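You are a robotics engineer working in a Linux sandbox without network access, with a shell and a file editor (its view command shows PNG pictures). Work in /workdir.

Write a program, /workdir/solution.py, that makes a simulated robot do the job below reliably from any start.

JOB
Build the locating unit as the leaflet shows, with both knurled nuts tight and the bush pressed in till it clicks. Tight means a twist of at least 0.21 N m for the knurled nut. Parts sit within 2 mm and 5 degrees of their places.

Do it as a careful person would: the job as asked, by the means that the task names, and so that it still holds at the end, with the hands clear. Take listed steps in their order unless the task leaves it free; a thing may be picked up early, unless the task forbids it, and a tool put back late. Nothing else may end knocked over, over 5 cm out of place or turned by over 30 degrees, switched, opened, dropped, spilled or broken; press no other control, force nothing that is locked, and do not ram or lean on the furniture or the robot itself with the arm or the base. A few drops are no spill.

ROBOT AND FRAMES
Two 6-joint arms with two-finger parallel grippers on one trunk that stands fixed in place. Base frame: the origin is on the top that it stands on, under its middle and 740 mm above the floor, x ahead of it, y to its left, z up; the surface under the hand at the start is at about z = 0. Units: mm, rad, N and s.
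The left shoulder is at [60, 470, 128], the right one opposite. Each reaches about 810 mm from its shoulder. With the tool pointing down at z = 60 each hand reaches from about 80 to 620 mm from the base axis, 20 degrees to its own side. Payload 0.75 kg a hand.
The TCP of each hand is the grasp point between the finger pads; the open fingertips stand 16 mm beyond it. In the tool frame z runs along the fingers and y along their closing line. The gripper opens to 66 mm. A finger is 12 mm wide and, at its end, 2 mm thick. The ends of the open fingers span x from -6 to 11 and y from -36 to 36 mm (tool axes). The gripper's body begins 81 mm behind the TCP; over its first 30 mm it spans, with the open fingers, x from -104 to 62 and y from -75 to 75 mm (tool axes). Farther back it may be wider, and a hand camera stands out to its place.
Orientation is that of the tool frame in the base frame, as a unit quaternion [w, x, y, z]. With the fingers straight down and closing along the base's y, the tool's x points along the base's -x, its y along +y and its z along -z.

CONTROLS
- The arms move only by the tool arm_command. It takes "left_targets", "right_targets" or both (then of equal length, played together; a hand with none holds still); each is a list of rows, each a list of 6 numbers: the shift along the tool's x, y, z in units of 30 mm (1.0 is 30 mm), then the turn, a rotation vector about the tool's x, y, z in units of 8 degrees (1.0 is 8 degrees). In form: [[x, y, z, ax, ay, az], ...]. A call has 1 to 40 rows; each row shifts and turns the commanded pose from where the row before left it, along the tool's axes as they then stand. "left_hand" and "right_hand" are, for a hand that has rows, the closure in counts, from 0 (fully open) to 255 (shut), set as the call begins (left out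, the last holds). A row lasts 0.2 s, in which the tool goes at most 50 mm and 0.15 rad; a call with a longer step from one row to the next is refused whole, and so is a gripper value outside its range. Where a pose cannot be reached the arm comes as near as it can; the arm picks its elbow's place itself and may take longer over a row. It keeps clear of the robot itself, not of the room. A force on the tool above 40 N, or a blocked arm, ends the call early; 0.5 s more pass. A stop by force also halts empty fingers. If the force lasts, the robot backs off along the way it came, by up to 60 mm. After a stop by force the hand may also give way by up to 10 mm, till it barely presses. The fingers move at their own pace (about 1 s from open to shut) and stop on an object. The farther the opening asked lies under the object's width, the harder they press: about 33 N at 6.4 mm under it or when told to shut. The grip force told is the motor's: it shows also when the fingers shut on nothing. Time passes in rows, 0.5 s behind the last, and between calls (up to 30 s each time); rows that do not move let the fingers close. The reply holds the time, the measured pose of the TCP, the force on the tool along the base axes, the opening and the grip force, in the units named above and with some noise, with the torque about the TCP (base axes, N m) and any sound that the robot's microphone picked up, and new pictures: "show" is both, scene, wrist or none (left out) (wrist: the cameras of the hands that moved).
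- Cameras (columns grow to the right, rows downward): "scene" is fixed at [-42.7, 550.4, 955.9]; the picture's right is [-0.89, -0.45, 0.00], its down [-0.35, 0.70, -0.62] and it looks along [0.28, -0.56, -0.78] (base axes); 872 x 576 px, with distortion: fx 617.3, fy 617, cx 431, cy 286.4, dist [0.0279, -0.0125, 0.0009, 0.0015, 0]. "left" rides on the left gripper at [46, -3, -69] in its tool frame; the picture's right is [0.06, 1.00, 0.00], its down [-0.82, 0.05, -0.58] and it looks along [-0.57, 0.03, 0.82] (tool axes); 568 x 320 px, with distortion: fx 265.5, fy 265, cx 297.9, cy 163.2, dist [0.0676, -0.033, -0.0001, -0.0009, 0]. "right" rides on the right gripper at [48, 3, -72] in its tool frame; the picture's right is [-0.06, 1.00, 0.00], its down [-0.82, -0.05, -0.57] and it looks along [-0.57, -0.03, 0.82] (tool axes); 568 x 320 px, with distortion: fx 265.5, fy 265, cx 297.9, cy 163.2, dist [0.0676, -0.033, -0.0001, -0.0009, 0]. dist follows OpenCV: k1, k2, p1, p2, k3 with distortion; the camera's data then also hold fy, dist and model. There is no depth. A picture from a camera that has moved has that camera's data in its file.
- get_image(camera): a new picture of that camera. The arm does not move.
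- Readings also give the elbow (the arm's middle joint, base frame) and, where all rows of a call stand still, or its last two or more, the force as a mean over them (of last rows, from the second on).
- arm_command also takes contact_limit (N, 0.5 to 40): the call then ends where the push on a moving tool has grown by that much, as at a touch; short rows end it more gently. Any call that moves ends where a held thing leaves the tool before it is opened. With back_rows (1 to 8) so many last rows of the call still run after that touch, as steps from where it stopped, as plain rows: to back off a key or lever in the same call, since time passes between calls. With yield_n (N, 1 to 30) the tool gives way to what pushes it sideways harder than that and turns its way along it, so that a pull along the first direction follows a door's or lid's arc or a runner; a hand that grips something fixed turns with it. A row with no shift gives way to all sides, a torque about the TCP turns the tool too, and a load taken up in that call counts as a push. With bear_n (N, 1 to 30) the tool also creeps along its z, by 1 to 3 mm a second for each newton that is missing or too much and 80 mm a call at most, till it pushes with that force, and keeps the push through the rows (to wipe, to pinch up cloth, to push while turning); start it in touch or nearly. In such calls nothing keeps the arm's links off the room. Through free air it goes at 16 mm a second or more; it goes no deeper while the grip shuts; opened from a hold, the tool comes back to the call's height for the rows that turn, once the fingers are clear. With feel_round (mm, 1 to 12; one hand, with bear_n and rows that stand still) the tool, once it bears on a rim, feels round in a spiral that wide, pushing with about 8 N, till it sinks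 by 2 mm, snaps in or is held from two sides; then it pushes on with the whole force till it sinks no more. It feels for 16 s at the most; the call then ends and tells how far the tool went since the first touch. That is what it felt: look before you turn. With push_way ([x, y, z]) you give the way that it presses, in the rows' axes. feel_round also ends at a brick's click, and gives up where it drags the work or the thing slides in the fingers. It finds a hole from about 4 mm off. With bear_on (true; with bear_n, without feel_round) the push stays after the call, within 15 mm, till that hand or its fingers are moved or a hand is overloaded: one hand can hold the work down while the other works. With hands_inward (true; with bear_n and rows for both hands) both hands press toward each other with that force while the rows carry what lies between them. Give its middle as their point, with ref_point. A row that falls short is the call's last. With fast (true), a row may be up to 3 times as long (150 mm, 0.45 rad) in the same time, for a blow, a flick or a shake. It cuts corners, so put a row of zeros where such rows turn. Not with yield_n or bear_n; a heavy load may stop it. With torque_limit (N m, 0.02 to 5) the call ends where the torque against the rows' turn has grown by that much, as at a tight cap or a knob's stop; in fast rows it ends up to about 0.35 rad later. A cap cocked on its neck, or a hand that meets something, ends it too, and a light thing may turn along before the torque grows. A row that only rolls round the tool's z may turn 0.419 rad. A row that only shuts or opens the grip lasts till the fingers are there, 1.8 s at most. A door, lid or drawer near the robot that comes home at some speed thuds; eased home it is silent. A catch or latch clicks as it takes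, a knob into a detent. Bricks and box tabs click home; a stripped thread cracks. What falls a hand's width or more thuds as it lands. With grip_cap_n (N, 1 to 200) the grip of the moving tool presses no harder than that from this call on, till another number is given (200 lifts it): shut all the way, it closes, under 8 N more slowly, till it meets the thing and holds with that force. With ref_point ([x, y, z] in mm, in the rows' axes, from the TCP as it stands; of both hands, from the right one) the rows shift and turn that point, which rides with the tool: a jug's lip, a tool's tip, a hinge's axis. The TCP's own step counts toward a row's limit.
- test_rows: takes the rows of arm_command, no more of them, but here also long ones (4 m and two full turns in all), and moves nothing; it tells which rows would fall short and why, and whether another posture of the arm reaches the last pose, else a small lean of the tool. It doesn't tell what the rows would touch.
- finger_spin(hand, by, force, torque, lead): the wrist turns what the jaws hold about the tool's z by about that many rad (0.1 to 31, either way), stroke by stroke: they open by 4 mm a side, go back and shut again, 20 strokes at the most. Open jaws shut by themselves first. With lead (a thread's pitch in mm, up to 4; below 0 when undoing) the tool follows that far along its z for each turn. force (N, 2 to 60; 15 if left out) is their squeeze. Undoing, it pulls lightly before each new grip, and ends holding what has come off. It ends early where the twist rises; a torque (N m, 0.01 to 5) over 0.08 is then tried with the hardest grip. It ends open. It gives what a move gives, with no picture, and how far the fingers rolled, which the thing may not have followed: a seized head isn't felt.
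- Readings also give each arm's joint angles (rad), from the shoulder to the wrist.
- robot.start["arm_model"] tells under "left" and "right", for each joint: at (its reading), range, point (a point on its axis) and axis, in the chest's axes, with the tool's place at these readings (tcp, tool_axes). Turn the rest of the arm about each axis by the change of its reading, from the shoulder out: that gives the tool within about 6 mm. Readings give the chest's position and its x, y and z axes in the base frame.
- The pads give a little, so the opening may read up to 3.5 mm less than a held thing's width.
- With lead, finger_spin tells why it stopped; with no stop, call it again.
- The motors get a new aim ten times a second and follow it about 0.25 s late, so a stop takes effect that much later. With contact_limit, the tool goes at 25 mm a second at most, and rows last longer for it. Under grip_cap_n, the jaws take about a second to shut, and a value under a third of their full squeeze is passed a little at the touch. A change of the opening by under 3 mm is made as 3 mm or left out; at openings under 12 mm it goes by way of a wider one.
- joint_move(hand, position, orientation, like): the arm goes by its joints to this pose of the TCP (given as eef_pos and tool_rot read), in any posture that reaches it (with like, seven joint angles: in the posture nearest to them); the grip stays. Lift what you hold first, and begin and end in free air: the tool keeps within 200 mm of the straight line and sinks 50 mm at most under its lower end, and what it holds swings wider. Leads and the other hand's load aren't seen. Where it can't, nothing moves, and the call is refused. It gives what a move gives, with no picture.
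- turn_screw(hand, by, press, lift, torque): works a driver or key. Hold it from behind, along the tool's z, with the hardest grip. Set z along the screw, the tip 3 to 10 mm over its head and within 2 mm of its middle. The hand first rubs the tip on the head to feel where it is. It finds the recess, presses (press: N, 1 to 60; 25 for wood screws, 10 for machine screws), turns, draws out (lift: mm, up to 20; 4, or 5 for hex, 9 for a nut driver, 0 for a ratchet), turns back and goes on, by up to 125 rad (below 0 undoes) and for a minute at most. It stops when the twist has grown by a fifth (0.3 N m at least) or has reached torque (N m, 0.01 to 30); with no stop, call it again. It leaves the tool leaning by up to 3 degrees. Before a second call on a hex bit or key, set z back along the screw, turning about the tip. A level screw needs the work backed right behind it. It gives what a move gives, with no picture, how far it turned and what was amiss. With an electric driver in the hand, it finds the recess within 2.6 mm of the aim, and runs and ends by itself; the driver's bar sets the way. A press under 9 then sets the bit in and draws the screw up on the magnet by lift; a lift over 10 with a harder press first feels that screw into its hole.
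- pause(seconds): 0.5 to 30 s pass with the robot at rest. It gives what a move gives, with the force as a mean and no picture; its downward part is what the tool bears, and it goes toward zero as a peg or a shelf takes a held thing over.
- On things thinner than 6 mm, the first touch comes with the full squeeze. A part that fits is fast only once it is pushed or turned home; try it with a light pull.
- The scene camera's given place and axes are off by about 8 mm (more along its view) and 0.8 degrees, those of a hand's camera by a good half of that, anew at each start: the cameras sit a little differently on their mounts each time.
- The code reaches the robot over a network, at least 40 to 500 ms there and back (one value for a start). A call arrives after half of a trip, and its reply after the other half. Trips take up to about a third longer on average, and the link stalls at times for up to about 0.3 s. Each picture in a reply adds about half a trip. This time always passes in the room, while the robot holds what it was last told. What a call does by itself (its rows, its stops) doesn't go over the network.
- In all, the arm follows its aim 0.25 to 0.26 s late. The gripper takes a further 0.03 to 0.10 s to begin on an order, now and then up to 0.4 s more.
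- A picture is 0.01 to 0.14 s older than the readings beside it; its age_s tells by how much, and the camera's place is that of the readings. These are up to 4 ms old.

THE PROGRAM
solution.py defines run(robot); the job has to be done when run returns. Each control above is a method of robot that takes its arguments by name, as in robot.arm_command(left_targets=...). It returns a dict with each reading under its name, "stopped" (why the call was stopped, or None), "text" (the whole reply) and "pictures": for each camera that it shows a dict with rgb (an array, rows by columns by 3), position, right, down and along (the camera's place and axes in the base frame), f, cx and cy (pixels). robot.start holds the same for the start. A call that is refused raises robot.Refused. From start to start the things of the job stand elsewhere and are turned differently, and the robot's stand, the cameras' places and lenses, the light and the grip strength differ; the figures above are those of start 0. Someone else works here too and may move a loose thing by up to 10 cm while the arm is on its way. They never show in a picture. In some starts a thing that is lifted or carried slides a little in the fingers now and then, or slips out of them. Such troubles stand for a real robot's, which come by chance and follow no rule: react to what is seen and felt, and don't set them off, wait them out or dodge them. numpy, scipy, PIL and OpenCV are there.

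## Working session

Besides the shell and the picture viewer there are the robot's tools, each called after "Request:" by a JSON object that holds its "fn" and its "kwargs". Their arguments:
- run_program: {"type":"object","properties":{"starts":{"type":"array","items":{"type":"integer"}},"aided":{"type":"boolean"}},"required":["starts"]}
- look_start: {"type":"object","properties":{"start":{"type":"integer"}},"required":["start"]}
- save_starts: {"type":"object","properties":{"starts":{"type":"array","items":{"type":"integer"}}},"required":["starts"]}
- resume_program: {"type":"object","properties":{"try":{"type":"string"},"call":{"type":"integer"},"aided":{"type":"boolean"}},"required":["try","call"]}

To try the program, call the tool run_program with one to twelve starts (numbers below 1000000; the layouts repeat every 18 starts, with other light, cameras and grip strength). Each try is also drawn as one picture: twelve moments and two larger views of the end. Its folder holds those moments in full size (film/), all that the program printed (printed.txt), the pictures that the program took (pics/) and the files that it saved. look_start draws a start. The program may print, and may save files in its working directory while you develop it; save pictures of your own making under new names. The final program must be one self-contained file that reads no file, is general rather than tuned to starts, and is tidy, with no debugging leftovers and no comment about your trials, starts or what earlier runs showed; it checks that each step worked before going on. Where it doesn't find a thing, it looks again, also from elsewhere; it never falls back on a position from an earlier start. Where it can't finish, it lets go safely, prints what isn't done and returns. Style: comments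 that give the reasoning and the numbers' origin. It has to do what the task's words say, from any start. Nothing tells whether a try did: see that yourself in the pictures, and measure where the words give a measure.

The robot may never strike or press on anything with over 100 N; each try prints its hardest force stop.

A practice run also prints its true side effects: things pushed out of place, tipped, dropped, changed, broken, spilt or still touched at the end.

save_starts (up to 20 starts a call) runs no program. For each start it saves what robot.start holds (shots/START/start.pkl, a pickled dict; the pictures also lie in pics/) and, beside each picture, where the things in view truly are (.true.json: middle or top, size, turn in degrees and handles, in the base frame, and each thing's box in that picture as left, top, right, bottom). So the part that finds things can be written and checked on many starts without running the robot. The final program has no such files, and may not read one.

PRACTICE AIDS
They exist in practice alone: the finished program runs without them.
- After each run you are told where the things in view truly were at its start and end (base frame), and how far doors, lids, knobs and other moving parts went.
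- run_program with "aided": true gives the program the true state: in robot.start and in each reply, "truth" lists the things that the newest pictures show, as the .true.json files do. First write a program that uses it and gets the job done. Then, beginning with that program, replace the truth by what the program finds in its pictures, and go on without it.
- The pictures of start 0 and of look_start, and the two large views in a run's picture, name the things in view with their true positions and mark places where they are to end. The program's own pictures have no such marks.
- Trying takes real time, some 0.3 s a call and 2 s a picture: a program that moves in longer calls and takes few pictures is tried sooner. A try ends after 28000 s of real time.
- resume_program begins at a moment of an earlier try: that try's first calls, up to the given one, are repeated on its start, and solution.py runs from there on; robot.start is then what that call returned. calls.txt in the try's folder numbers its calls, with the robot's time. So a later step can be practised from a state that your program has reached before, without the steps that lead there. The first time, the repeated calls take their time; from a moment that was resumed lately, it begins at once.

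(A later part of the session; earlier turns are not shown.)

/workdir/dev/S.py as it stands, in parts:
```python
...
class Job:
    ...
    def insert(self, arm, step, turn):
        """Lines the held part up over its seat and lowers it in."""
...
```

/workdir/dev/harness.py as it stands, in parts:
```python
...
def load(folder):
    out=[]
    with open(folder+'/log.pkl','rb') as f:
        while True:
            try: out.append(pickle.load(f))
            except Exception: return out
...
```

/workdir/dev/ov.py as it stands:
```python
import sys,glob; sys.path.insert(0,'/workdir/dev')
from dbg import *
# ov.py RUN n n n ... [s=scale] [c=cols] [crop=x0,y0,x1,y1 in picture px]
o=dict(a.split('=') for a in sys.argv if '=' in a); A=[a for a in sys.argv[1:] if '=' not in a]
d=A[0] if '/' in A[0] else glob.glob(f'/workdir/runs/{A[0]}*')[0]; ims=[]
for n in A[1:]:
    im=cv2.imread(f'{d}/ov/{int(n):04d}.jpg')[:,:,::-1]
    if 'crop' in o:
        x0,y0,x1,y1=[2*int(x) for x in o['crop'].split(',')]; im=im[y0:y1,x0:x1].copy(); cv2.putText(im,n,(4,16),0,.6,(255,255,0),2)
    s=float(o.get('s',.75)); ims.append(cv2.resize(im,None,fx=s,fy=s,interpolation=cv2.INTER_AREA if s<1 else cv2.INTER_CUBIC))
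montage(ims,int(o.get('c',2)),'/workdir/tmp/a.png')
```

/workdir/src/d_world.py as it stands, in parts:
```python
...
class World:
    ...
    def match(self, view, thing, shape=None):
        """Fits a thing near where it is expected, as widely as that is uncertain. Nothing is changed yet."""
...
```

```bash
cd /workdir
grep '^\[' runs/011_start0/printed.txt | grep -v 'found\|checkpoint' | cut -c1-200 | head -150
```

```text
[31 135s] base@339,-51,-0 | leaflet@645,-20,0 | board -1,-0,0 | nut -1,0,0 | nut -0,0,0 | bush 0,0,0 | washer 1,-0,-0 | washer 0,0,0 | dowel 0,-0,-0 | dowel -0,-0,-0 | riser -1,-1,-0 | ring -1,-1,-0 |
[31 135s] left [ 0.1  0.   0.1 -0.6  0.1  2.5] [ 53.5   0.4 -82.6]
[31 135s] right [ 0.9  0.1 -0.2 -2.2 -0.1  5. ] [ 43.1   3.5 -69.8]
[31 135s] dowel: right arm, lean 0, cost 0.1 
[42 169s]     over the seat, off by [ 0.29 -0.12 -0.25] mm [-0.26  0.08 -0.11] deg
[43 172s]     lowered to 19.0, lag 1.96, off [-0.17 -0.61] [1.8, 0.8, 8.4]
[44 174s]     lowered to 11.0, lag 0.16, off [ 0.38 -0.65] [1.0, 2.0, 4.8]
[45 175s]     lowered to 5.5, lag 0.16, off [ 0.37 -0.52] [1.6, 1.8, 5.3]
[46 176s]     end: part at [ 0.08 -0.45 -1.16  0.    0.    0.  ]
[48 180s]     seated True [-0.42 -0.61 -1.63 -0.01  0.    0.  ]
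[48 180s]    TRUTH dowel ([340.0, -24.0, 37.0], 157.0, 0, [4.0, 69.0]) seat [338.6 -24.8   6.8]
[48 180s] dowel: right arm, lean 0, cost 0.1 
[58 208s]     over the seat, off by [ 0.88 -0.25 -0.14] mm [ 0.2   0.01 -0.1 ] deg
[59 211s]     lowered to 19.0, lag 0.17, off [ 0.65 -0.55] [2.3, 2.9, 4.4]
[60 213s]     lowered to 11.0, lag 6.89, off [ 3.75 -1.08] [7.7, 10.8, 17.8]
[61 217s]     wiggled, lag 7.27
[62 218s]     end: part at [ 2.75 -0.45 11.14 -0.   -0.01  0.01]
[64 223s]     over the seat, off by [-0.47 -0.79  0.81] mm [-0.21 -0.12 -0.09] deg
[65 227s]     lowered to 19.0, lag -0.44, off [ 1.2  -0.35] [2.1, 1.8, 4.9]
[66 228s]     lowered to 11.0, lag 6.57, off [ 3.31 -0.35] [4.0, 5.4, 13.8]
[67 233s]     wiggled, lag 6.46
[68 234s]     end: part at [ 4.29 -0.72 10.7  -0.   -0.02  0.01]
[70 239s]     over the seat, off by [-14.22   1.64   8.29] mm [ 1.78 12.38  0.05] deg
[71 243s]     over the seat, off by [-0.79 -0.48 -0.11] mm [ 0.14 -0.63  0.32] deg
[72 247s]     lowered to 19.0, lag 3.14, off [ 0.63 -0.18] [-1.5, -3.3, 7.2]
[73 251s]     wiggled, lag -0.55
[74 252s]     lowered to 11.0, lag -0.14, off [ 0.54 -0.24] [1.0, 0.0, 4.6]
[75 254s]     lowered to 5.5, lag 0.76, off [ 0.46 -0.2 ] [0.8, 1.1, 4.5]
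[76 255s]     end: part at [ 0.65  0.03 -0.79  0.   -0.   -0.01]
[78 259s]     seated True [-0.2  -0.04 -2.22 -0.    0.    0.  ]
[78 259s]    TRUTH dowel ([340.0, -76.0, 37.0], 158.0, 0, [4.0, 69.0]) seat [338.7 -76.8   6.8]
[78 259s] riser: right arm, lean 0, cost 1.0 
[88 289s]     over the seat, off by [ 0.3  -0.54 -1.42] mm [ 0.36 -0.06  0.08] deg
[89 293s]     lowered to 85.0, lag -1.49, off [-0.28  0.58] [-1.6, -2.8, -0.7]
[90 294s]     lowered to 77.0, lag -0.50, off [-0.16  0.41] [0.7, 0.9, 2.3]
[91 296s]     lowered to 69.0, lag -0.60, off [-0.19  0.4 ] [0.9, 1.7, 1.7]
[92 298s]     lowered to 61.0, lag -1.30, off [0.44 0.45] [1.2, 2.1, 1.8]
[93 299s]     lowered to 53.0, lag -0.81, off [ 0.3  -0.05] [1.7, 1.0, 1.5]
[94 301s]     lowered to 45.0, lag -0.90, off [0.15 0.17] [0.9, 1.9, 1.3]
[95 302s]     lowered to 37.0, lag -0.81, off [0.05 0.33] [1.4, 1.2, 1.9]
[96 304s]     lowered to 29.0, lag -0.11, off [0.2  0.15] [1.4, 2.9, 2.3]
[97 305s]     lowered to 22.5, lag 0.79, off [0.32 0.19] [3.4, 6.2, 9.0]
[98 306s]     end: part at [ 0.4   0.21 -0.53  0.   -0.01 -0.  ]
[100 311s]     seated True [ 0.01  0.01 -1.1  -0.01 -0.01  0.  ]
[100 311s]    TRUTH riser ([340.0, -50.0, 39.0], -90.0, 0, [24.0, 54.0]) seat [338.8 -50.7  23.8]
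[100 311s] blue shim: left arm, lean -10, cost 1.7 
[111 348s]     over the seat, off by [-0.21 -0.52 -0.3 ] mm [-0.57  0.13 -0.11] deg
[112 351s]     lowered to 85.0, lag -0.63, off [-0.17 -0.3 ] [13.9, -25.1, 2.3]
[113 353s]     lowered to 77.0, lag -2.53, off [ 0.22 -0.63] [0.1, -1.1, 3.0]
[114 354s]     lowered to 69.0, lag -2.92, off [-0.18 -0.41] [3.6, -7.7, 4.4]
[115 356s]     lowered to 61.0, lag -1.42, off [-0.08 -0.53] [2.5, -6.7, 4.2]
[116 357s]     lowered to 57.5, lag -0.32, off [ 0.13 -0.43] [3.1, -7.6, 8.2]
[117 358s]     end: part at [ 0.46 -0.09  2.81  0.    0.01  0.01]
[119 363s]     seated True [-0.36  0.14  0.97  0.   -0.01  0.01]
[119 363s]    TRUTH blue shim ([340.0, -49.0, 57.0], 90.0, 0, [54.0, 59.0]) seat [338.7 -50.6  53.8]
[119 363s] red shim: left arm, lean -10, cost 1.8 
[129 394s]     over the seat, off by [-0.62 -0.13  1.47] mm [-0.29  0.   -0.1 ] deg
[130 398s]     lowered to 85.0, lag -0.03, off [ 0.42 -0.54] [13.3, -24.1, 2.3]
[131 399s]     lowered to 77.0, lag -5.03, off [ 0.35 -0.45] [4.3, -8.5, 4.6]
[132 401s]     lowered to 69.0, lag -3.32, off [ 0.13 -0.35] [2.8, -6.8, 3.7]
[133 402s]     lowered to 65.5, lag -2.31, off [ 0.1  -0.25] [8.5, -15.9, 10.9]
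[134 404s]     end: part at [ 0.74 -0.03  3.69 -0.    0.02  0.  ]
[136 408s]     seated True [-0.27 -0.02  0.66  0.01 -0.01  0.  ]
[136 408s]    TRUTH red shim ([340.0, -49.0, 61.0], 90.0, 0, [59.0, 62.0]) seat [338.7 -50.6  58.8]
[136 408s] retainer: left arm, lean -10, cost 1.8 
[146 436s]     over the seat, off by [ 0.53 -0.31 -6.53] mm [ 0.17 -0.56  0.01] deg
[147 440s]     lowered to 85.0, lag -2.44, off [0.72 0.12] [16.2, -28.6, -1.4]
[148 442s]     lowered to 77.0, lag -1.14, off [ 0.41 -0.2 ] [14.5, -25.8, -1.6]
[149 443s]     lowered to 69.0, lag 1.46, off [-0.12 -0.85] [2.2, -4.2, 0.9]
[150 445s]     lowered to 63.5, lag -0.84, off [-0.3 -0.5] [7.1, -12.0, 5.9]
[151 446s]     end: part at [-0.4  -0.43  0.23  0.    0.    0.  ]
[153 450s]     seated True [ 0.05 -0.24  0.26  0.01  0.01  0.  ]
[153 450s]    TRUTH retainer ([340.0, -50.0, 69.0], -90.0, 0, [62.0, 76.0]) seat [338.8 -50.7  61.8]
[153 450s] washer: right arm, lean 0, cost 1.7 
[164 484s]     over the seat, off by [ 0.92 -3.31  3.16] mm [ 0.23 -0.25  0.29] deg
[165 488s]     over the seat, off by [ 0.04  1.72 -1.23] mm [ 0.26  0.33 -0.21] deg
[166 491s]     over the seat, off by [ 0.62 -1.28  0.68] mm [-0.19  0.14 -0.12] deg
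[167 494s]     over the seat, off by [-1.02  0.31 -1.33] mm [-0.04  0.2   0.07] deg
[168 498s]     lowered to 85.0, lag -2.28, off [ 0.21 -0.03] [-2.7, -5.3, 0.5]
[169 499s]     lowered to 79.0, lag 0.31, off [0.03 0.34] [1.3, 1.7, 4.4]
[170 500s]     end: part at [-0.08  0.24  2.61  0.   -0.01 -0.  ]
[172 504s]     seated True [ 0.1   0.24  1.7  -0.02 -0.01  0.  ]
[172 504s]    TRUTH washer ([340.0, -2.0, 78.0], 151.0, 0, [76.0, 80.0]) seat [338.9  -2.6  75.7]
[172 504s] washer: right arm, lean 0, cost 1.8 
[182 532s]     over the seat, off by [-0.05 -2.85  2.33] mm [0.34 0.17 0.27] deg
[183 536s]     over the seat, off by [0.32 1.08 0.14] mm [ 0.18 -0.09 -0.16] deg
[184 539s]     lowered to 85.0, lag 1.21, off [ 0.66 -0.7 ] [1.8, 2.3, 5.1]
[185 540s]     lowered to 80.5, lag 0.62, off [ 0.71 -0.38] [2.5, 2.3, 4.7]
[186 542s]     end: part at [ 0.77 -0.51  4.64  0.   -0.    0.  ]
[188 546s]     seated True [-0.02 -0.25  1.34 -0.   -0.    0.  ]
[188 546s]    TRUTH washer ([340.0, -98.0, 78.0], 146.0, 0, [76.0, 80.0]) seat [338.8 -98.8  75.9]
[188 546s] nut: right arm, lean 0, cost 0.1 
[198 572s]     over the seat, off by [-0.25 -2.3   1.46] mm [ 1.    0.07 -0.02] deg
[199 576s]     over the seat, off by [0.7  1.72 0.7 ] mm [0.05 0.65 0.32] deg
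[200 579s]     over the seat, off by [-0.92 -0.77 -1.04] mm [ 0.19 -0.35 -0.37] deg
[201 582s]     lowered to 87.0, lag 3.56, off [ 0.5  -0.47] [12.0, 18.8, 2.4]
[202 584s]     end: part at [ 0.25 -0.41 10.91 -0.   -0.    0.  ]
[203 634s]    !! finger_spin the force on the tool changed by as much as was asked; the commanded pose is now the measured one stopped: the force on the tool changed by as much as was asked; the comma
[203 634s] time_s: 634.3
[204 704s]    !! finger_spin None fingers rolled: 0.96 / strokes: 4
[204 704s] time_s: 704.5
[205 736s]    !! finger_spin the arm has no room for the strokes fingers rolled: 0.663 / strokes: 3 / stopped: the arm has no room for the strokes
[205 736s] time_s: 735.6
[206 763s]    !! finger_spin the arm has no room for the strokes fingers rolled: 0.052 / strokes: 3 / stopped: the arm has no room for the strokes
[206 763s] time_s: 762.9
[207 765s]    !! arm_command stopped in row 6 (right hand): the force on the tool passed its limit at 40 N (the readings are from after the stop); the commanded pose is now the measured one stops so f
[207 765s] Traceback (most recent call last):
[207 765s] cpu 24 s
```

```bash
cd /workdir && cat > dev/lg.py <<'E'
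import sys,glob; sys.path.insert(0,'/workdir/dev')
import harness as H, numpy as np,re
# lg.py RUN from to hand [kind]
L=H.load(glob.glob(f'/workdir/runs/{sys.argv[1]}*')[0]); a,b,h=int(sys.argv[2]),int(sys.argv[3]),sys.argv[4]
for n,name,kw,r in L:
    if a<=n<=b:
        k={x:(len(y) if 'targets' in x else y) for x,y in kw.items() if x not in('show','like','position','orientation','hand')}
        if isinstance(r,str): print(n,name,k,r); continue
        if h+'_eef_pos' not in r: print(n,name,r['text'][:200]); continue
        odd=[l for l in r['text'].split('\n') if not re.match(r'(time_s|left|right|chest|truth)',l)]
        T=r.get('truth') or []; T=T.get('things',[]) if isinstance(T,dict) else T
        t=[(t['centre'],t['yaw'],t['tilt']) for t in T if len(sys.argv)>5 and sys.argv[5] in t['name']]
        print(n,'%.0f'%r['time_s'],name[:8],list(k.values()),r[h+'_eef_pos'],'F',r[h+'_contact_force'],'T',r[h+'_wrist_torque'],'w',r[h+'_width'],r[h+'_finger_force'],'q6',r[h+'_joint angles'][6],' / '.join(odd)[:230],t or '')
E
python dev/lg.py 011_start0 196 207 right nut; python dev/lg.py 011_start2 233 240 left nut; grep -v '^\[' runs/011_start0/printed.txt | grep -iv '^left\|^right\|^chest' | head -30 | cut -c1-300; tail -5 runs/011_start2/calls.txt
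```

```text
196 564 arm_comm [5] [378.1, -295.9, 90.4] F [2.2, 0.4, -9.0] T [0.19, -0.26, 0.01] w 28.1 32.9 q6 0.023  [([367.0, -232.0, 32.0], 101.0, 0), ([381.0, -296.0, 79.0], 100.0, 0)]
197 569 arm_comm [18] [340.1, -6.3, 150.2] F [-12.7, -21.3, -7.5] T [0.28, -0.11, 0.01] w 28.1 32.9 q6 0.068  [([367.0, -232.0, 32.0], 101.0, 0), ([342.0, -3.0, 139.0], 128.0, 1)]
198 572 arm_comm [12] [339.6, -6.4, 116.0] F [14.5, 21.9, 2.4] T [-0.33, 0.08, 0.02] w 28.1 33.0 q6 0.068  [([367.0, -232.0, 32.0], 101.0, 0), ([342.0, -3.0, 105.0], 128.0, 1)]
199 576 arm_comm [12] [337.0, -3.1, 115.3] F [13.1, 21.4, 2.8] T [-0.22, 0.16, 0.04] w 28.1 33.1 q6 0.077  [([367.0, -232.0, 32.0], 101.0, 0), ([339.0, 0.0, 104.0], 128.0, 1)]
200 579 arm_comm [12] [337.7, -6.1, 113.3] F [14.6, 20.8, 2.3] T [-0.25, 0.09, -0.01] w 28.1 32.6 q6 0.084  [([367.0, -232.0, 32.0], 101.0, 0), ([340.0, -3.0, 102.0], 128.0, 1)]
201 582 arm_comm [12] [338.3, -4.8, 111.2] F [12.0, 18.8, 2.4] T [-0.28, 0.13, 0.0] w 28.1 32.9 q6 0.079  [([367.0, -232.0, 32.0], 101.0, 0), ([340.0, -2.0, 100.0], 128.0, 1)]
202 584 arm_comm [2] [338.2, -4.8, 111.3] F [11.4, 17.8, 2.5] T [-0.24, 0.13, 0.01] w 28.1 32.8 q6 0.079  [([367.0, -232.0, 32.0], 101.0, 0), ([340.0, -2.0, 100.0], 128.0, 1)]
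203 634 finger_s [25, 15, 0.35, 1.5] [337.4, -3.5, 114.3] F [-4.0, -5.1, -2.8] T [0.2, -0.18, -0.03] w 66.1 0.0 q6 2.782 stopped: the force on the tool changed by as much as was asked; the commanded pose is now the measured one / fingers rolled: 2.635 / strokes: 3 [([367.0, -232.0, 32.0], 101.0, 0), ([340.0, -2.0, 98.0], -23.0, 0)]
204 704 finger_s [25, 15, 0.35, 1.5] [339.2, -4.9, 100.5] F [0.0, -2.4, -2.1] T [0.2, -0.18, 0.28] w 65.7 0.2 q6 3.011 fingers rolled: 0.96 / strokes: 4 [([367.0, -232.0, 32.0], 101.0, 0), ([340.0, -2.0, 98.0], -75.0, 0)]
205 736 finger_s [25, 15, 0.35, 1.5] [338.9, -3.6, 98.2] F [-9.6, -15.7, -3.9] T [0.34, -0.15, 0.03] w 27.4 12.9 q6 2.391 fingers rolled: 0.663 / strokes: 3 / stopped: the arm has no room for the strokes [([367.0, -232.0, 32.0], 101.0, 0), ([340.0, -2.0, 98.0], -111.0, 0)]
206 763 finger_s [25, 15, 0.35, 1.5] [338.9, -4.1, 92.6] F [2.8, 3.2, 1.1] T [-0.09, 0.35, 0.38] w 25.8 15.7 q6 3.011 fingers rolled: 0.052 / strokes: 3 / stopped: the arm has no room for the strokes [([367.0, -232.0, 32.0], 101.0, 0), ([340.0, -2.0, 98.0], -112.0, 0)]
207 765 arm_comm [10] [338.3, -4.9, 95.5] F [8.7, 14.4, 8.0] T [-0.22, 0.02, 0.02] w 25.5 32.4 q6 3.011 stops so far: 1, the hardest at 40 N / stopped in row 6 (right hand): the force on the tool passed its limit at 40 N (the readings are from after the stop); the commanded pose is now the measured one [([367.0, -232.0, 32.0], 101.0, 0), ([340.0, -2.0, 98.0], -106.0, 0)]
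233 690 arm_comm [10] [326.3, 254.0, 48.8] F [0.3, 0.4, -9.9] T [-0.13, -0.27, -0.04] w 28.3 27.1 q6 0.024  [([327.0, 253.0, 36.0], 59.0, 1), ([168.0, -188.0, 32.0], 121.0, 0)]
234 692 arm_comm [5] [326.0, 254.2, 69.0] F [-0.5, -0.8, -8.8] T [-0.12, -0.28, -0.04] w 28.3 26.8 q6 0.019  [([327.0, 253.0, 56.0], 59.0, 1), ([168.0, -188.0, 32.0], 121.0, 0)]
235 694 arm_comm [10] [288.0, 146.3, 149.5] F [-7.5, 11.5, -6.0] T [-0.29, -0.07, 0.04] w 28.3 26.8 q6 -0.037  [([288.0, 145.0, 136.0], 39.0, 2), ([168.0, -188.0, 32.0], 121.0, 0)]
236 697 arm_comm [12] [289.2, 147.9, 119.0] F [-0.1, -2.8, 5.2] T [0.19, 0.24, 0.07] w 28.3 26.8 q6 -0.033  [([289.0, 147.0, 106.0], 39.0, 2), ([168.0, -188.0, 32.0], 121.0, 0)]
237 700 arm_comm [11] [290.1, 148.8, 117.1] F [2.3, -2.8, 4.1] T [0.18, 0.23, 0.02] w 28.3 26.9 q6 -0.038  [([290.0, 148.0, 104.0], 39.0, 2), ([168.0, -188.0, 32.0], 121.0, 0)]
238 703 arm_comm [12] [290.2, 149.2, 112.2] F [2.4, -4.1, 10.9] T [0.21, 0.28, -0.02] w 28.3 27.3 q6 -0.049  [([290.0, 148.0, 99.0], 42.0, 0), ([168.0, -188.0, 32.0], 121.0, 0)]
239 705 arm_comm [2] [290.2, 149.2, 112.2] F [1.9, -3.5, 11.1] T [0.22, 0.22, 0.05] w 28.3 26.9 q6 -0.049  [([290.0, 148.0, 99.0], 42.0, 0), ([168.0, -188.0, 32.0], 121.0, 0)]
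240 finger_spin {'by': 25, 'force': 15, 'torque': 0.35, 'lead': 1.5} the controller broke the call off; the robot may have moved
stopped: the force on the tool changed by as much as was asked; the commanded pose is now the measured one
fingers rolled: 2.635
strokes: 3
fingers rolled: 0.96
strokes: 4
fingers rolled: 0.663
strokes: 3
stopped: the arm has no room for the strokes
fingers rolled: 0.052
strokes: 3
stopped: the arm has no room for the strokes
  File "/workdir/dev/harness.py", line 102, in run
    try: cfg.main(sys.modules[__name__],Proxy(robot))
         ~~~~~~~~^^^^^^^^^^^^^^^^^^^^^^^^^^^^^^^^^^^^
  File "/workdir/dev/cfg.py", line 17, in main
    if not step.part: job.do(step)
                      ~~~~~~^^^^^^
  File "/workdir/dev/cfg.py", line 7, in _do
    H.checkpoint(step.kind); do(s,step)
                             ~~^^^^^^^^
  File "/workdir/dev/S.py", line 1345, in do
    view = arm.glide(arm.within_reach(raised(arm.aim, 35)), 5, look=True)
  File "/workdir/dev/S.py", line 881, in glide
    return self.follow(self.line(self.aim, target, step), **options)
           ~~~~~~~~~~~^^^^^^^^^^^^^^^^^^^^^^^^^^^^^^^^^^^^^^^^^^^^^^
  File "/workdir/dev/S.py", line 858, in follow
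    raise Trouble(f"the {self.hand} arm was stopped: {reply['stopped'] or 'out of reach'}")
S.Trouble: the right arm was stopped: stopped in row 6 (right hand): the force on the tool passed its limit at 40 N (the readings are from after the stop); the commanded pose is now the measured one

235 694.2 s arm_command
236 697.4 s arm_command
237 700.3 s arm_command
238 703.4 s arm_command
239 704.6 s arm_command
```

```bash
cd /workdir && python dev/ov.py 011_start0 58 62 68 70 200 202 s=.7
```

```text
(no output)
```

View /workdir/tmp/a.png

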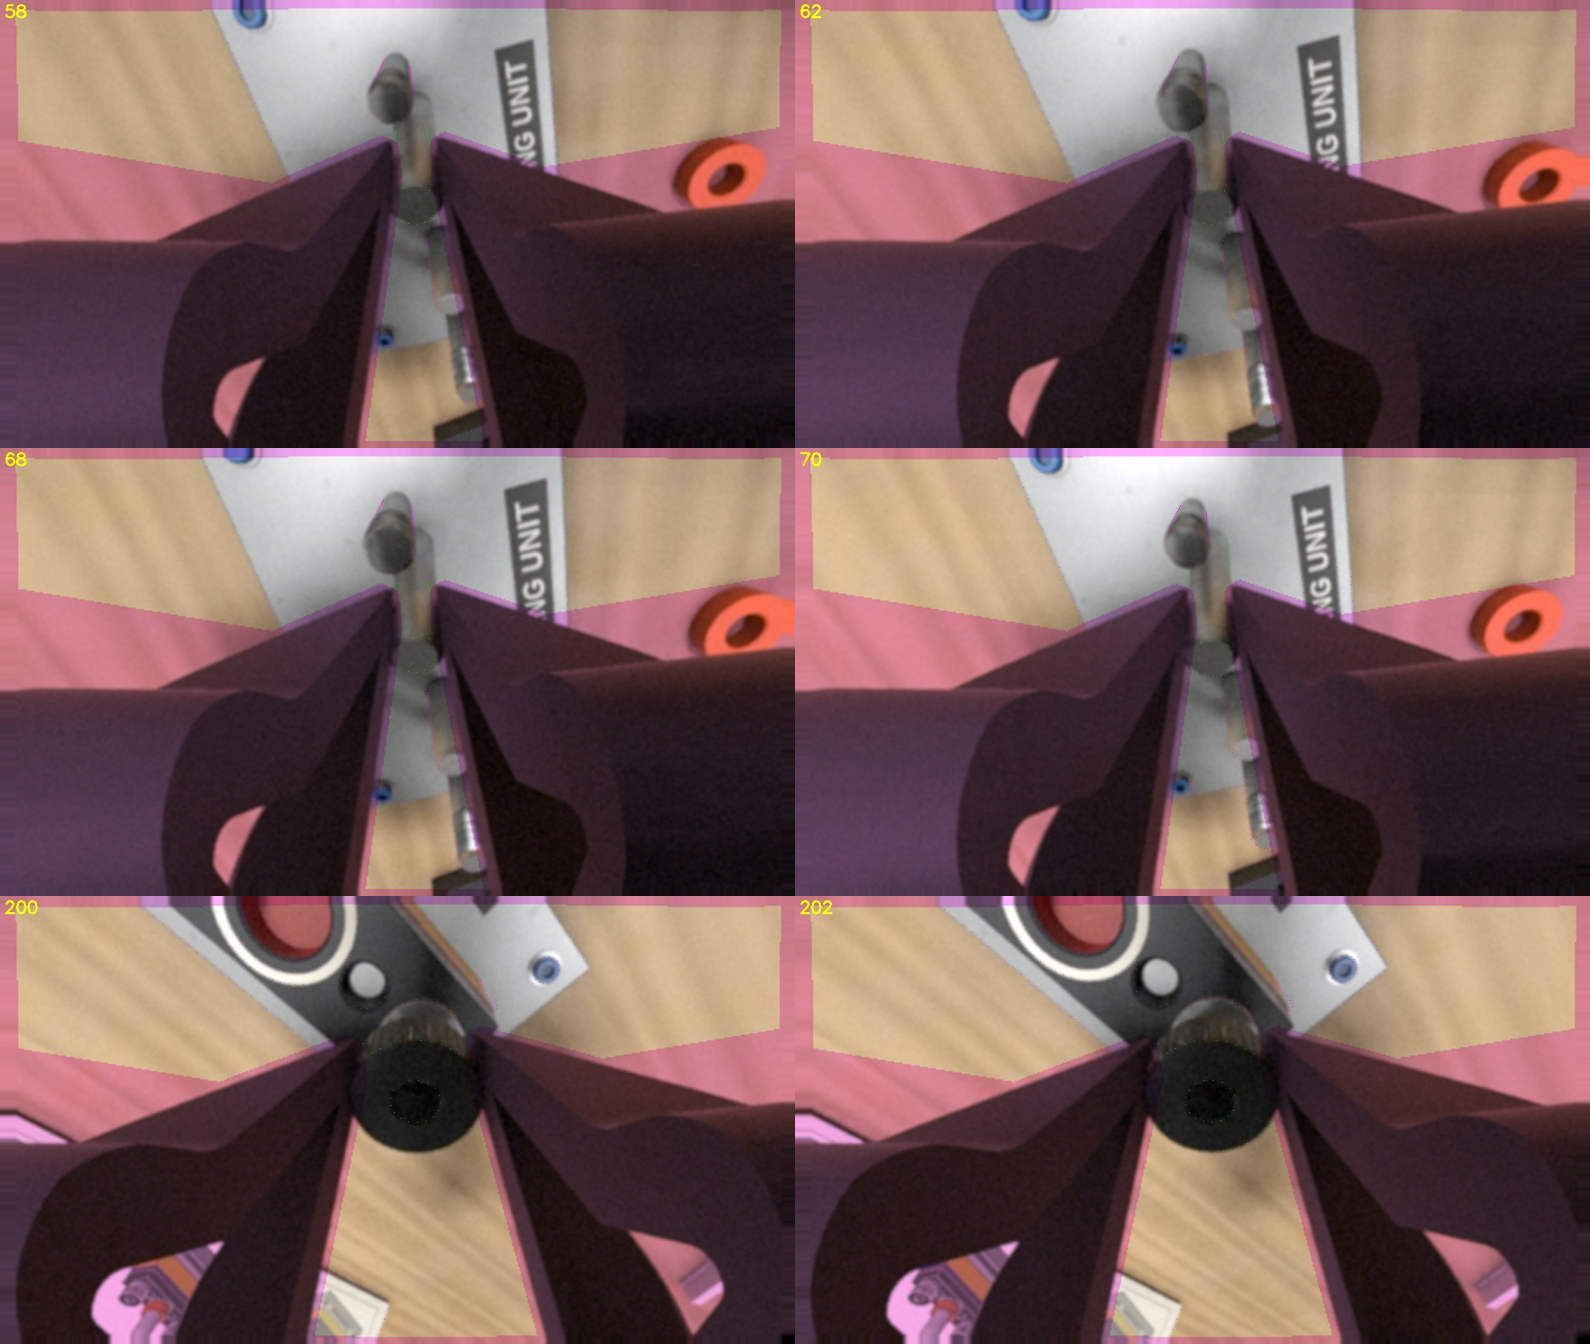

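```bash
cd /workdir && python dev/lg.py 011_start0 53 78 right dowel | sed 's/(\[340.0, -24.0, 37.0\], 157.0, 0)//; s/arm_comm//' | cut -c1-190; python dev/ov.py 011_start0 56 58 62 64 68 70 71 76 s=1 c=4 crop=220,20,380,200
```

```text
53 194  [1, 255] [454.1, -286.6, 67.8] F [-1.3, -2.5, 4.2] T [0.08, -0.1, -0.01] w 10.6 32.8 q6 -0.035  [, ([453.0, -287.0, 38.0], 101.0, 0)]
54 195  [1] [454.1, -286.6, 67.8] F [-0.7, -0.7, 4.9] T [0.09, -0.15, 0.02] w 10.6 33.1 q6 -0.035  [, ([453.0, -287.0, 37.0], 101.0, 0)]
55 198  [10] [455.6, -285.6, 92.5] F [-0.2, 0.2, -7.8] T [0.13, -0.27, 0.02] w 10.6 33.0 q6 -0.035  [, ([455.0, -286.0, 62.0], 101.0, 0)]
56 199  [5] [454.9, -285.5, 112.6] F [1.1, 1.3, -8.1] T [0.08, -0.28, 0.0] w 10.6 33.2 q6 -0.035  [, ([454.0, -286.0, 83.0], 101.0, 0)]
57 204  [20] [340.1, -79.0, 127.3] F [1.9, 1.7, 4.4] T [-0.31, 0.06, -0.01] w 10.6 33.0 q6 -0.525  [, ([340.0, -82.0, 98.0], 159.0, 7)]
58 208  [11] [338.5, -78.3, 95.6] F [-3.2, -3.9, 0.8] T [0.01, -0.06, 0.0] w 10.6 33.4 q6 -0.524  [, ([338.0, -81.0, 66.0], 159.0, 6)]
59 211  [13] [338.4, -78.8, 87.1] F [2.3, 2.9, 4.4] T [-0.31, 0.09, 0.03] w 10.6 32.7 q6 -0.527  [, ([338.0, -82.0, 57.0], 159.0, 6)]
60 213  [4] [339.1, -76.8, 85.8] F [7.7, 10.8, 17.8] T [-0.43, 0.2, 0.05] w 10.6 33.2 q6 -0.527  [, ([339.0, -80.0, 57.0], 159.0, 9)]
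61 217  [17] [338.6, -77.7, 86.2] F [-9.6, -11.8, 4.5] T [0.12, -0.13, -0.03] w 10.6 33.4 q6 -0.529  [, ([338.0, -81.0, 57.0], 159.0, 9)]
62 218  [2] [338.7, -77.6, 86.1] F [-7.8, -10.6, 3.9] T [0.1, -0.11, 0.04] w 10.6 32.8 q6 -0.529  [, ([338.0, -81.0, 57.0], 159.0, 9)]
63 221  [9] [337.6, -79.0, 100.6] F [0.5, 0.9, -7.7] T [0.23, -0.16, -0.03] w 10.6 32.8 q6 -0.524  [, ([337.0, -83.0, 71.0], 159.0, 10)]
64 223  [10] [338.5, -80.0, 96.7] F [1.9, 2.9, 4.2] T [-0.28, 0.1, 0.02] w 10.6 33.5 q6 -0.524  [, ([338.0, -84.0, 67.0], 159.0, 8)]
65 227  [12] [338.5, -78.4, 86.7] F [2.1, 1.8, 4.9] T [-0.25, 0.14, 0.04] w 10.6 32.7 q6 -0.525  [, ([338.0, -82.0, 58.0], 159.0, 8)]
66 228  [4] [338.7, -76.9, 85.7] F [4.0, 5.4, 13.8] T [-0.36, 0.18, 0.04] w 10.6 32.7 q6 -0.525  [, ([338.0, -81.0, 57.0], 159.0, 10)]
67 233  [17] [339.3, -76.5, 85.6] F [-6.5, -6.5, 5.0] T [0.19, -0.11, -0.01] w 10.6 32.8 q6 -0.534  [, ([339.0, -80.0, 57.0], 159.0, 10)]
68 234  [2] [339.4, -76.5, 85.6] F [-4.6, -5.9, 4.8] T [0.21, -0.14, 0.04] w 10.6 33.2 q6 -0.534  [, ([339.0, -80.0, 57.0], 159.0, 10)]
69 236  [9] [338.3, -78.4, 100.5] F [1.1, 1.6, -7.7] T [0.2, -0.2, 0.02] w 10.6 32.9 q6 -0.531  [, ([338.0, -83.0, 71.0], 159.0, 11)]
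70 239  [10] [339.0, -77.9, 95.9] F [1.0, 2.3, 3.7] T [-0.25, 0.16, 0.03] w 10.6 33.1 q6 -0.527  [, ([338.0, -82.0, 67.0], 159.0, 10)]
71 243  [14] [339.6, -78.3, 90.3] F [1.1, 0.7, 4.1] T [-0.31, 0.09, 0.05] w 10.6 33.0 q6 -0.585  [, ([340.0, -77.0, 60.0], 159.0, 2)]
72 247  [13] [339.5, -76.3, 84.7] F [-1.5, -3.3, 7.2] T [-0.04, 0.05, -0.01] w 10.6 32.9 q6 -0.571  [, ([340.0, -75.0, 55.0], 159.0, 0)]
73 251  [17] [339.6, -76.4, 81.0] F [-5.6, -9.1, -1.8] T [0.24, -0.19, -0.02] w 10.6 32.9 q6 -0.562  [, ([340.0, -76.0, 51.0], 158.0, 1)]
74 252  [4] [339.6, -76.4, 73.4] F [1.0, 0.0, 4.6] T [-0.3, 0.15, 0.01] w 10.6 32.9 q6 -0.564  [, ([340.0, -76.0, 44.0], 158.0, 0)]
75 254  [3] [339.6, -76.5, 68.8] F [0.8, 1.1, 4.5] T [-0.31, 0.17, -0.01] w 10.6 33.1 q6 -0.564  [, ([340.0, -76.0, 39.0], 158.0, 0)]
76 255  [2] [339.6, -76.5, 68.3] F [2.3, 0.3, 4.5] T [-0.32, 0.18, 0.05] w 10.6 33.3 q6 -0.564  [, ([340.0, -76.0, 39.0], 158.0, 0)]
77 256  [1, 163] [338.1, -76.4, 67.0] F [-4.2, -5.3, 1.1] T [0.15, -0.23, -0.01] w 23.6 0.0 q6 -0.571  [, ([340.0, -76.0, 37.0], 158.0, 0)]
78 259  [10] [338.5, -75.2, 101.9] F [1.2, 0.9, -6.5] T [0.26, -0.15, -0.03] w 23.6 0.1 q6 -0.562  [, ([340.0, -76.0, 37.0], 158.0, 0)]
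```

View /workdir/tmp/a.png

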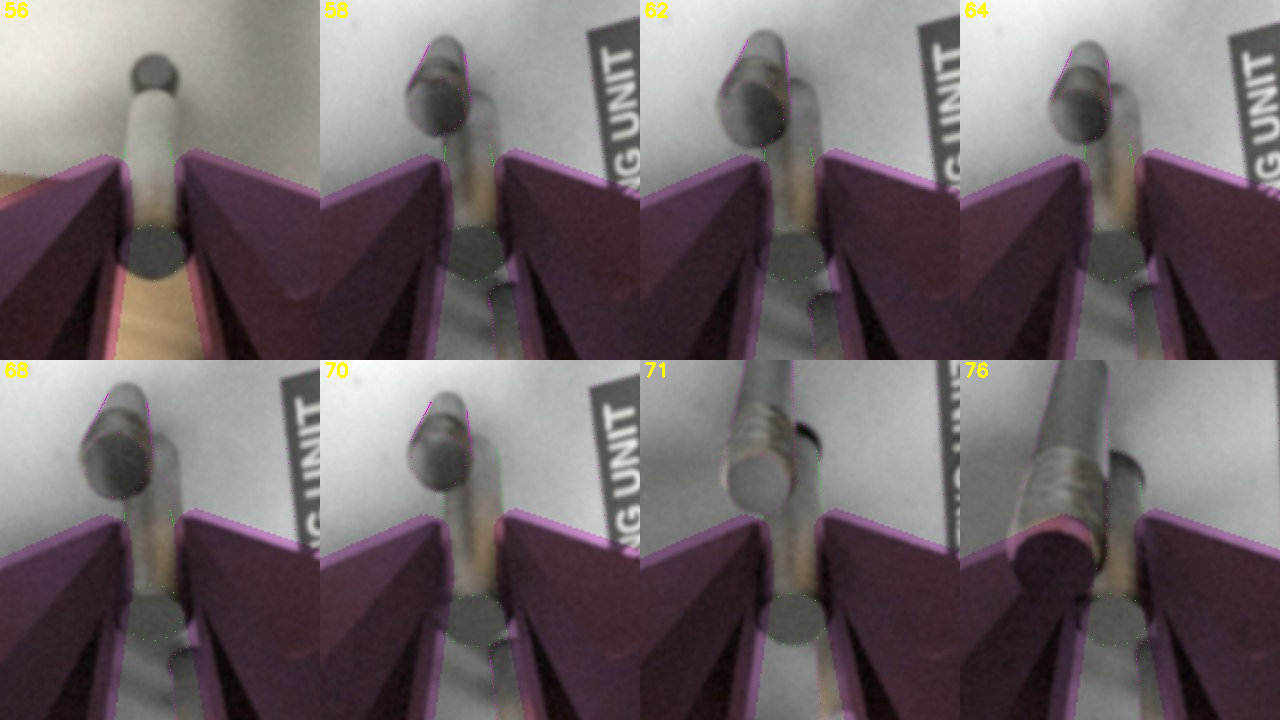

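```bash
cd /workdir && python - <<'E'
import os,glob
for d in('011_start0','011_start2'):
    T={int(l.split()[0]):float(l.split()[1]) for l in open(f'runs/{d}/calls.txt')}
    F=sorted(glob.glob(f'runs/{d}/ck/*.pkl'),key=os.path.getmtime); t0=os.path.getmtime(sorted(glob.glob(f'runs/{d}/ov/*'))[0])
    print([(int(os.path.basename(f)[:-4]),round(T[int(os.path.basename(f)[:-4])]),round(os.path.getmtime(f)-t0)) for f in F], round(os.path.getmtime(f'runs/{d}/log.pkl')-t0))
E
grep '^\[' runs/011_start2/printed.txt | grep -v 'found\|checkpoint\|TRUTH' | cut -c1-130 | awk '!/lowered/ || /lag [3-9]/' | head -90
```

```text
[(31, 135, 152), (48, 180, 209), (78, 259, 318), (100, 311, 388), (119, 363, 476), (136, 408, 576), (153, 450, 669), (172, 504, 819), (188, 546, 889)] 1501
[(34, 145, 165), (52, 194, 226), (69, 242, 290), (92, 297, 358), (111, 341, 429), (130, 385, 518), (148, 431, 619), (179, 548, 823), (212, 630, 1070)] 1675
[34 145s] base@289,98,-0 | leaflet -19,2,0 | board -1,-2,0 | nut -2,-1,0 | nut -1,-0,-0 | bush -1,-1,0 | washer -1,-2,-0 | washer 
[34 145s] left [ 0.5  0.1 -0.1 -1.8  0.2  1.6] [ 46.5  -6.  -61. ]
[34 145s] right [ 0.8  0.3 -0.4 -2.2  0.5 -2. ] [ 51.6  -2.2 -81.2]
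[34 145s] dowel: left arm, lean -10, cost 1.9 
[45 180s]     over the seat, off by [ 1.11 -0.61 -0.01] mm [-0.04 -0.34 -0.08] deg
[46 183s]     over the seat, off by [ 0.37 -0.61 -1.01] mm [0.36 0.07 0.15] deg
[50 190s]     end: part at [-0.47  0.14 -1.72  0.    0.01 -0.  ]
[52 194s]     seated True [0.12 0.23 0.38 0.   0.01 0.  ]
[52 194s] dowel: right arm, lean -10, cost 1.3 
[63 231s]     over the seat, off by [ 0.66 -0.41 -2.03] mm [-0.14 -0.83  0.05] deg
[67 238s]     end: part at [-0.59 -0.02 -2.35  0.01  0.01 -0.  ]
[69 242s]     seated True [-0.43  0.4   1.06  0.01  0.02  0.  ]
[69 242s] riser: left arm, lean 0, cost 0.2 
[80 277s]     over the seat, off by [ 0.13 -0.4  -3.09] mm [-0.42  0.23 -0.26] deg
[90 292s]     end: part at [ 0.17  0.59 -1.27  0.01  0.    0.  ]
[92 297s]     seated True [-0.41  0.09 -1.48  0.01  0.    0.  ]
[92 297s] blue shim: left arm, lean 0, cost 0.3 
[102 325s]     over the seat, off by [ 1.38  0.95 -0.19] mm [ 0.22  0.03 -0.18] deg
[103 328s]     over the seat, off by [0.27 0.85 0.89] mm [0.09 0.29 0.24] deg
[109 337s]     end: part at [-0.64 -0.18  1.91 -0.   -0.   -0.01]
[111 341s]     seated True [ 0.46  0.23 -0.22  0.    0.01 -0.01]
[111 341s] red shim: left arm, lean 0, cost 0.6 
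[121 368s]     over the seat, off by [0.94 0.79 1.12] mm [ 0.04  0.   -0.15] deg
[122 370s]     over the seat, off by [-1.19  1.92  1.13] mm [ 0.24 -0.02 -0.09] deg
[123 373s]     over the seat, off by [ 0.25 -0.54 -0.  ] mm [-0.33  0.1   0.21] deg
[128 381s]     end: part at [-0.12  0.41  2.93  0.    0.    0.  ]
[130 385s]     seated True [ 0.41  0.12 -0.16  0.01  0.01 -0.  ]
[130 385s] retainer: left arm, lean -5, cost 1.7 
[140 416s]     over the seat, off by [ 1.59  1.88 -2.05] mm [-0.11  0.78 -0.16] deg
[141 419s]     over the seat, off by [-1.04 -0.42 -0.06] mm [ 0.32 -0.03  0.03] deg
[146 427s]     end: part at [-0.15  0.16 -0.61 -0.    0.    0.  ]
[148 431s]     seated True [ 0.14  0.09 -0.63 -0.   -0.    0.  ]
[148 431s] washer: right arm, lean -10, cost 9.9 by way of the top
[162 500s] washer: left arm, lean 0, cost 3.5 
[173 536s]     over the seat, off by [2.92 0.63 2.3 ] mm [ 0.53 -0.11 -0.32] deg
[174 538s]     over the seat, off by [-0.28 -0.85 -0.47] mm [0.23 1.34 0.22] deg
[177 544s]     end: part at [-0.89  0.8   4.75  0.    0.12  0.  ]
[179 548s]     seated True [ 0.89 -0.06  1.83 -0.01 -0.02  0.  ]
[179 548s] washer: right arm, lean -5, cost 2.6 
[190 582s]     over the seat, off by [-0.34  0.53 -2.76] mm [-0.15  0.17  0.22] deg
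[192 586s]     lowered to 80.5, lag 6.78, off [-0.18  0.39] [13.0, 23.0, 5.8]
[193 587s]     end: part at [-0.08  0.26 11.35  0.01  0.01 -0.  ]
[195 592s]     over the seat, off by [-0.05 -1.26  0.49] mm [-0.15 -0.05 -0.24] deg
[196 595s]     over the seat, off by [ 0.57 -0.08 -0.17] mm [0.17 0.11 0.44] deg
[198 600s]     lowered to 80.5, lag 7.22, off [-0.01  0.8 ] [12.9, 23.1, 6.0]
[199 600s]     end: part at [ 0.03  0.84 11.58  0.01  0.01 -0.01]
[201 606s]     over the seat, off by [-0.26  0.84 -0.97] mm [-0.    0.02 -0.24] deg
[203 610s]     lowered to 80.5, lag 6.74, off [-0.04 -0.05] [13.8, 25.2, 6.1]
[204 611s]     end: part at [ 0.07  0.09 11.33  0.01  0.01 -0.  ]
[206 616s]     over the seat, off by [0.73 0.73 1.73] mm [-0.26 -0.05 -0.29] deg
[207 620s]     lowered to 85.0, lag 3.14, off [-1.23 -0.93] [12.6, 25.9, 5.1]
[208 624s]     wiggled, lag -1.14
[210 626s]     end: part at [ 0.94  0.42  3.12 -0.   -0.01  0.  ]
[212 630s]     seated True [ 0.23  0.25  2.24 -0.01  0.01 -0.  ]
[212 630s] nut: left arm, lean -30, cost 6.9 by way of the top
[226 675s] nut: left arm, lean 0, cost 0.0 
[236 697s]     over the seat, off by [ 1.14 -0.74  1.44] mm [ 0.46 -0.6  -0.06] deg
[237 700s]     over the seat, off by [ 0.81  0.37 -0.57] mm [ 0.5  -0.78 -0.1 ] deg
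[239 705s]     end: part at [ 0.24  0.13  8.66 -0.01  0.01  0.  ]
[240 705s] REFUSED finger_spin the controller broke the call off; the robot may have moved
[240 705s] Traceback (most recent call last):
[240 705s] cpu 67 s
```

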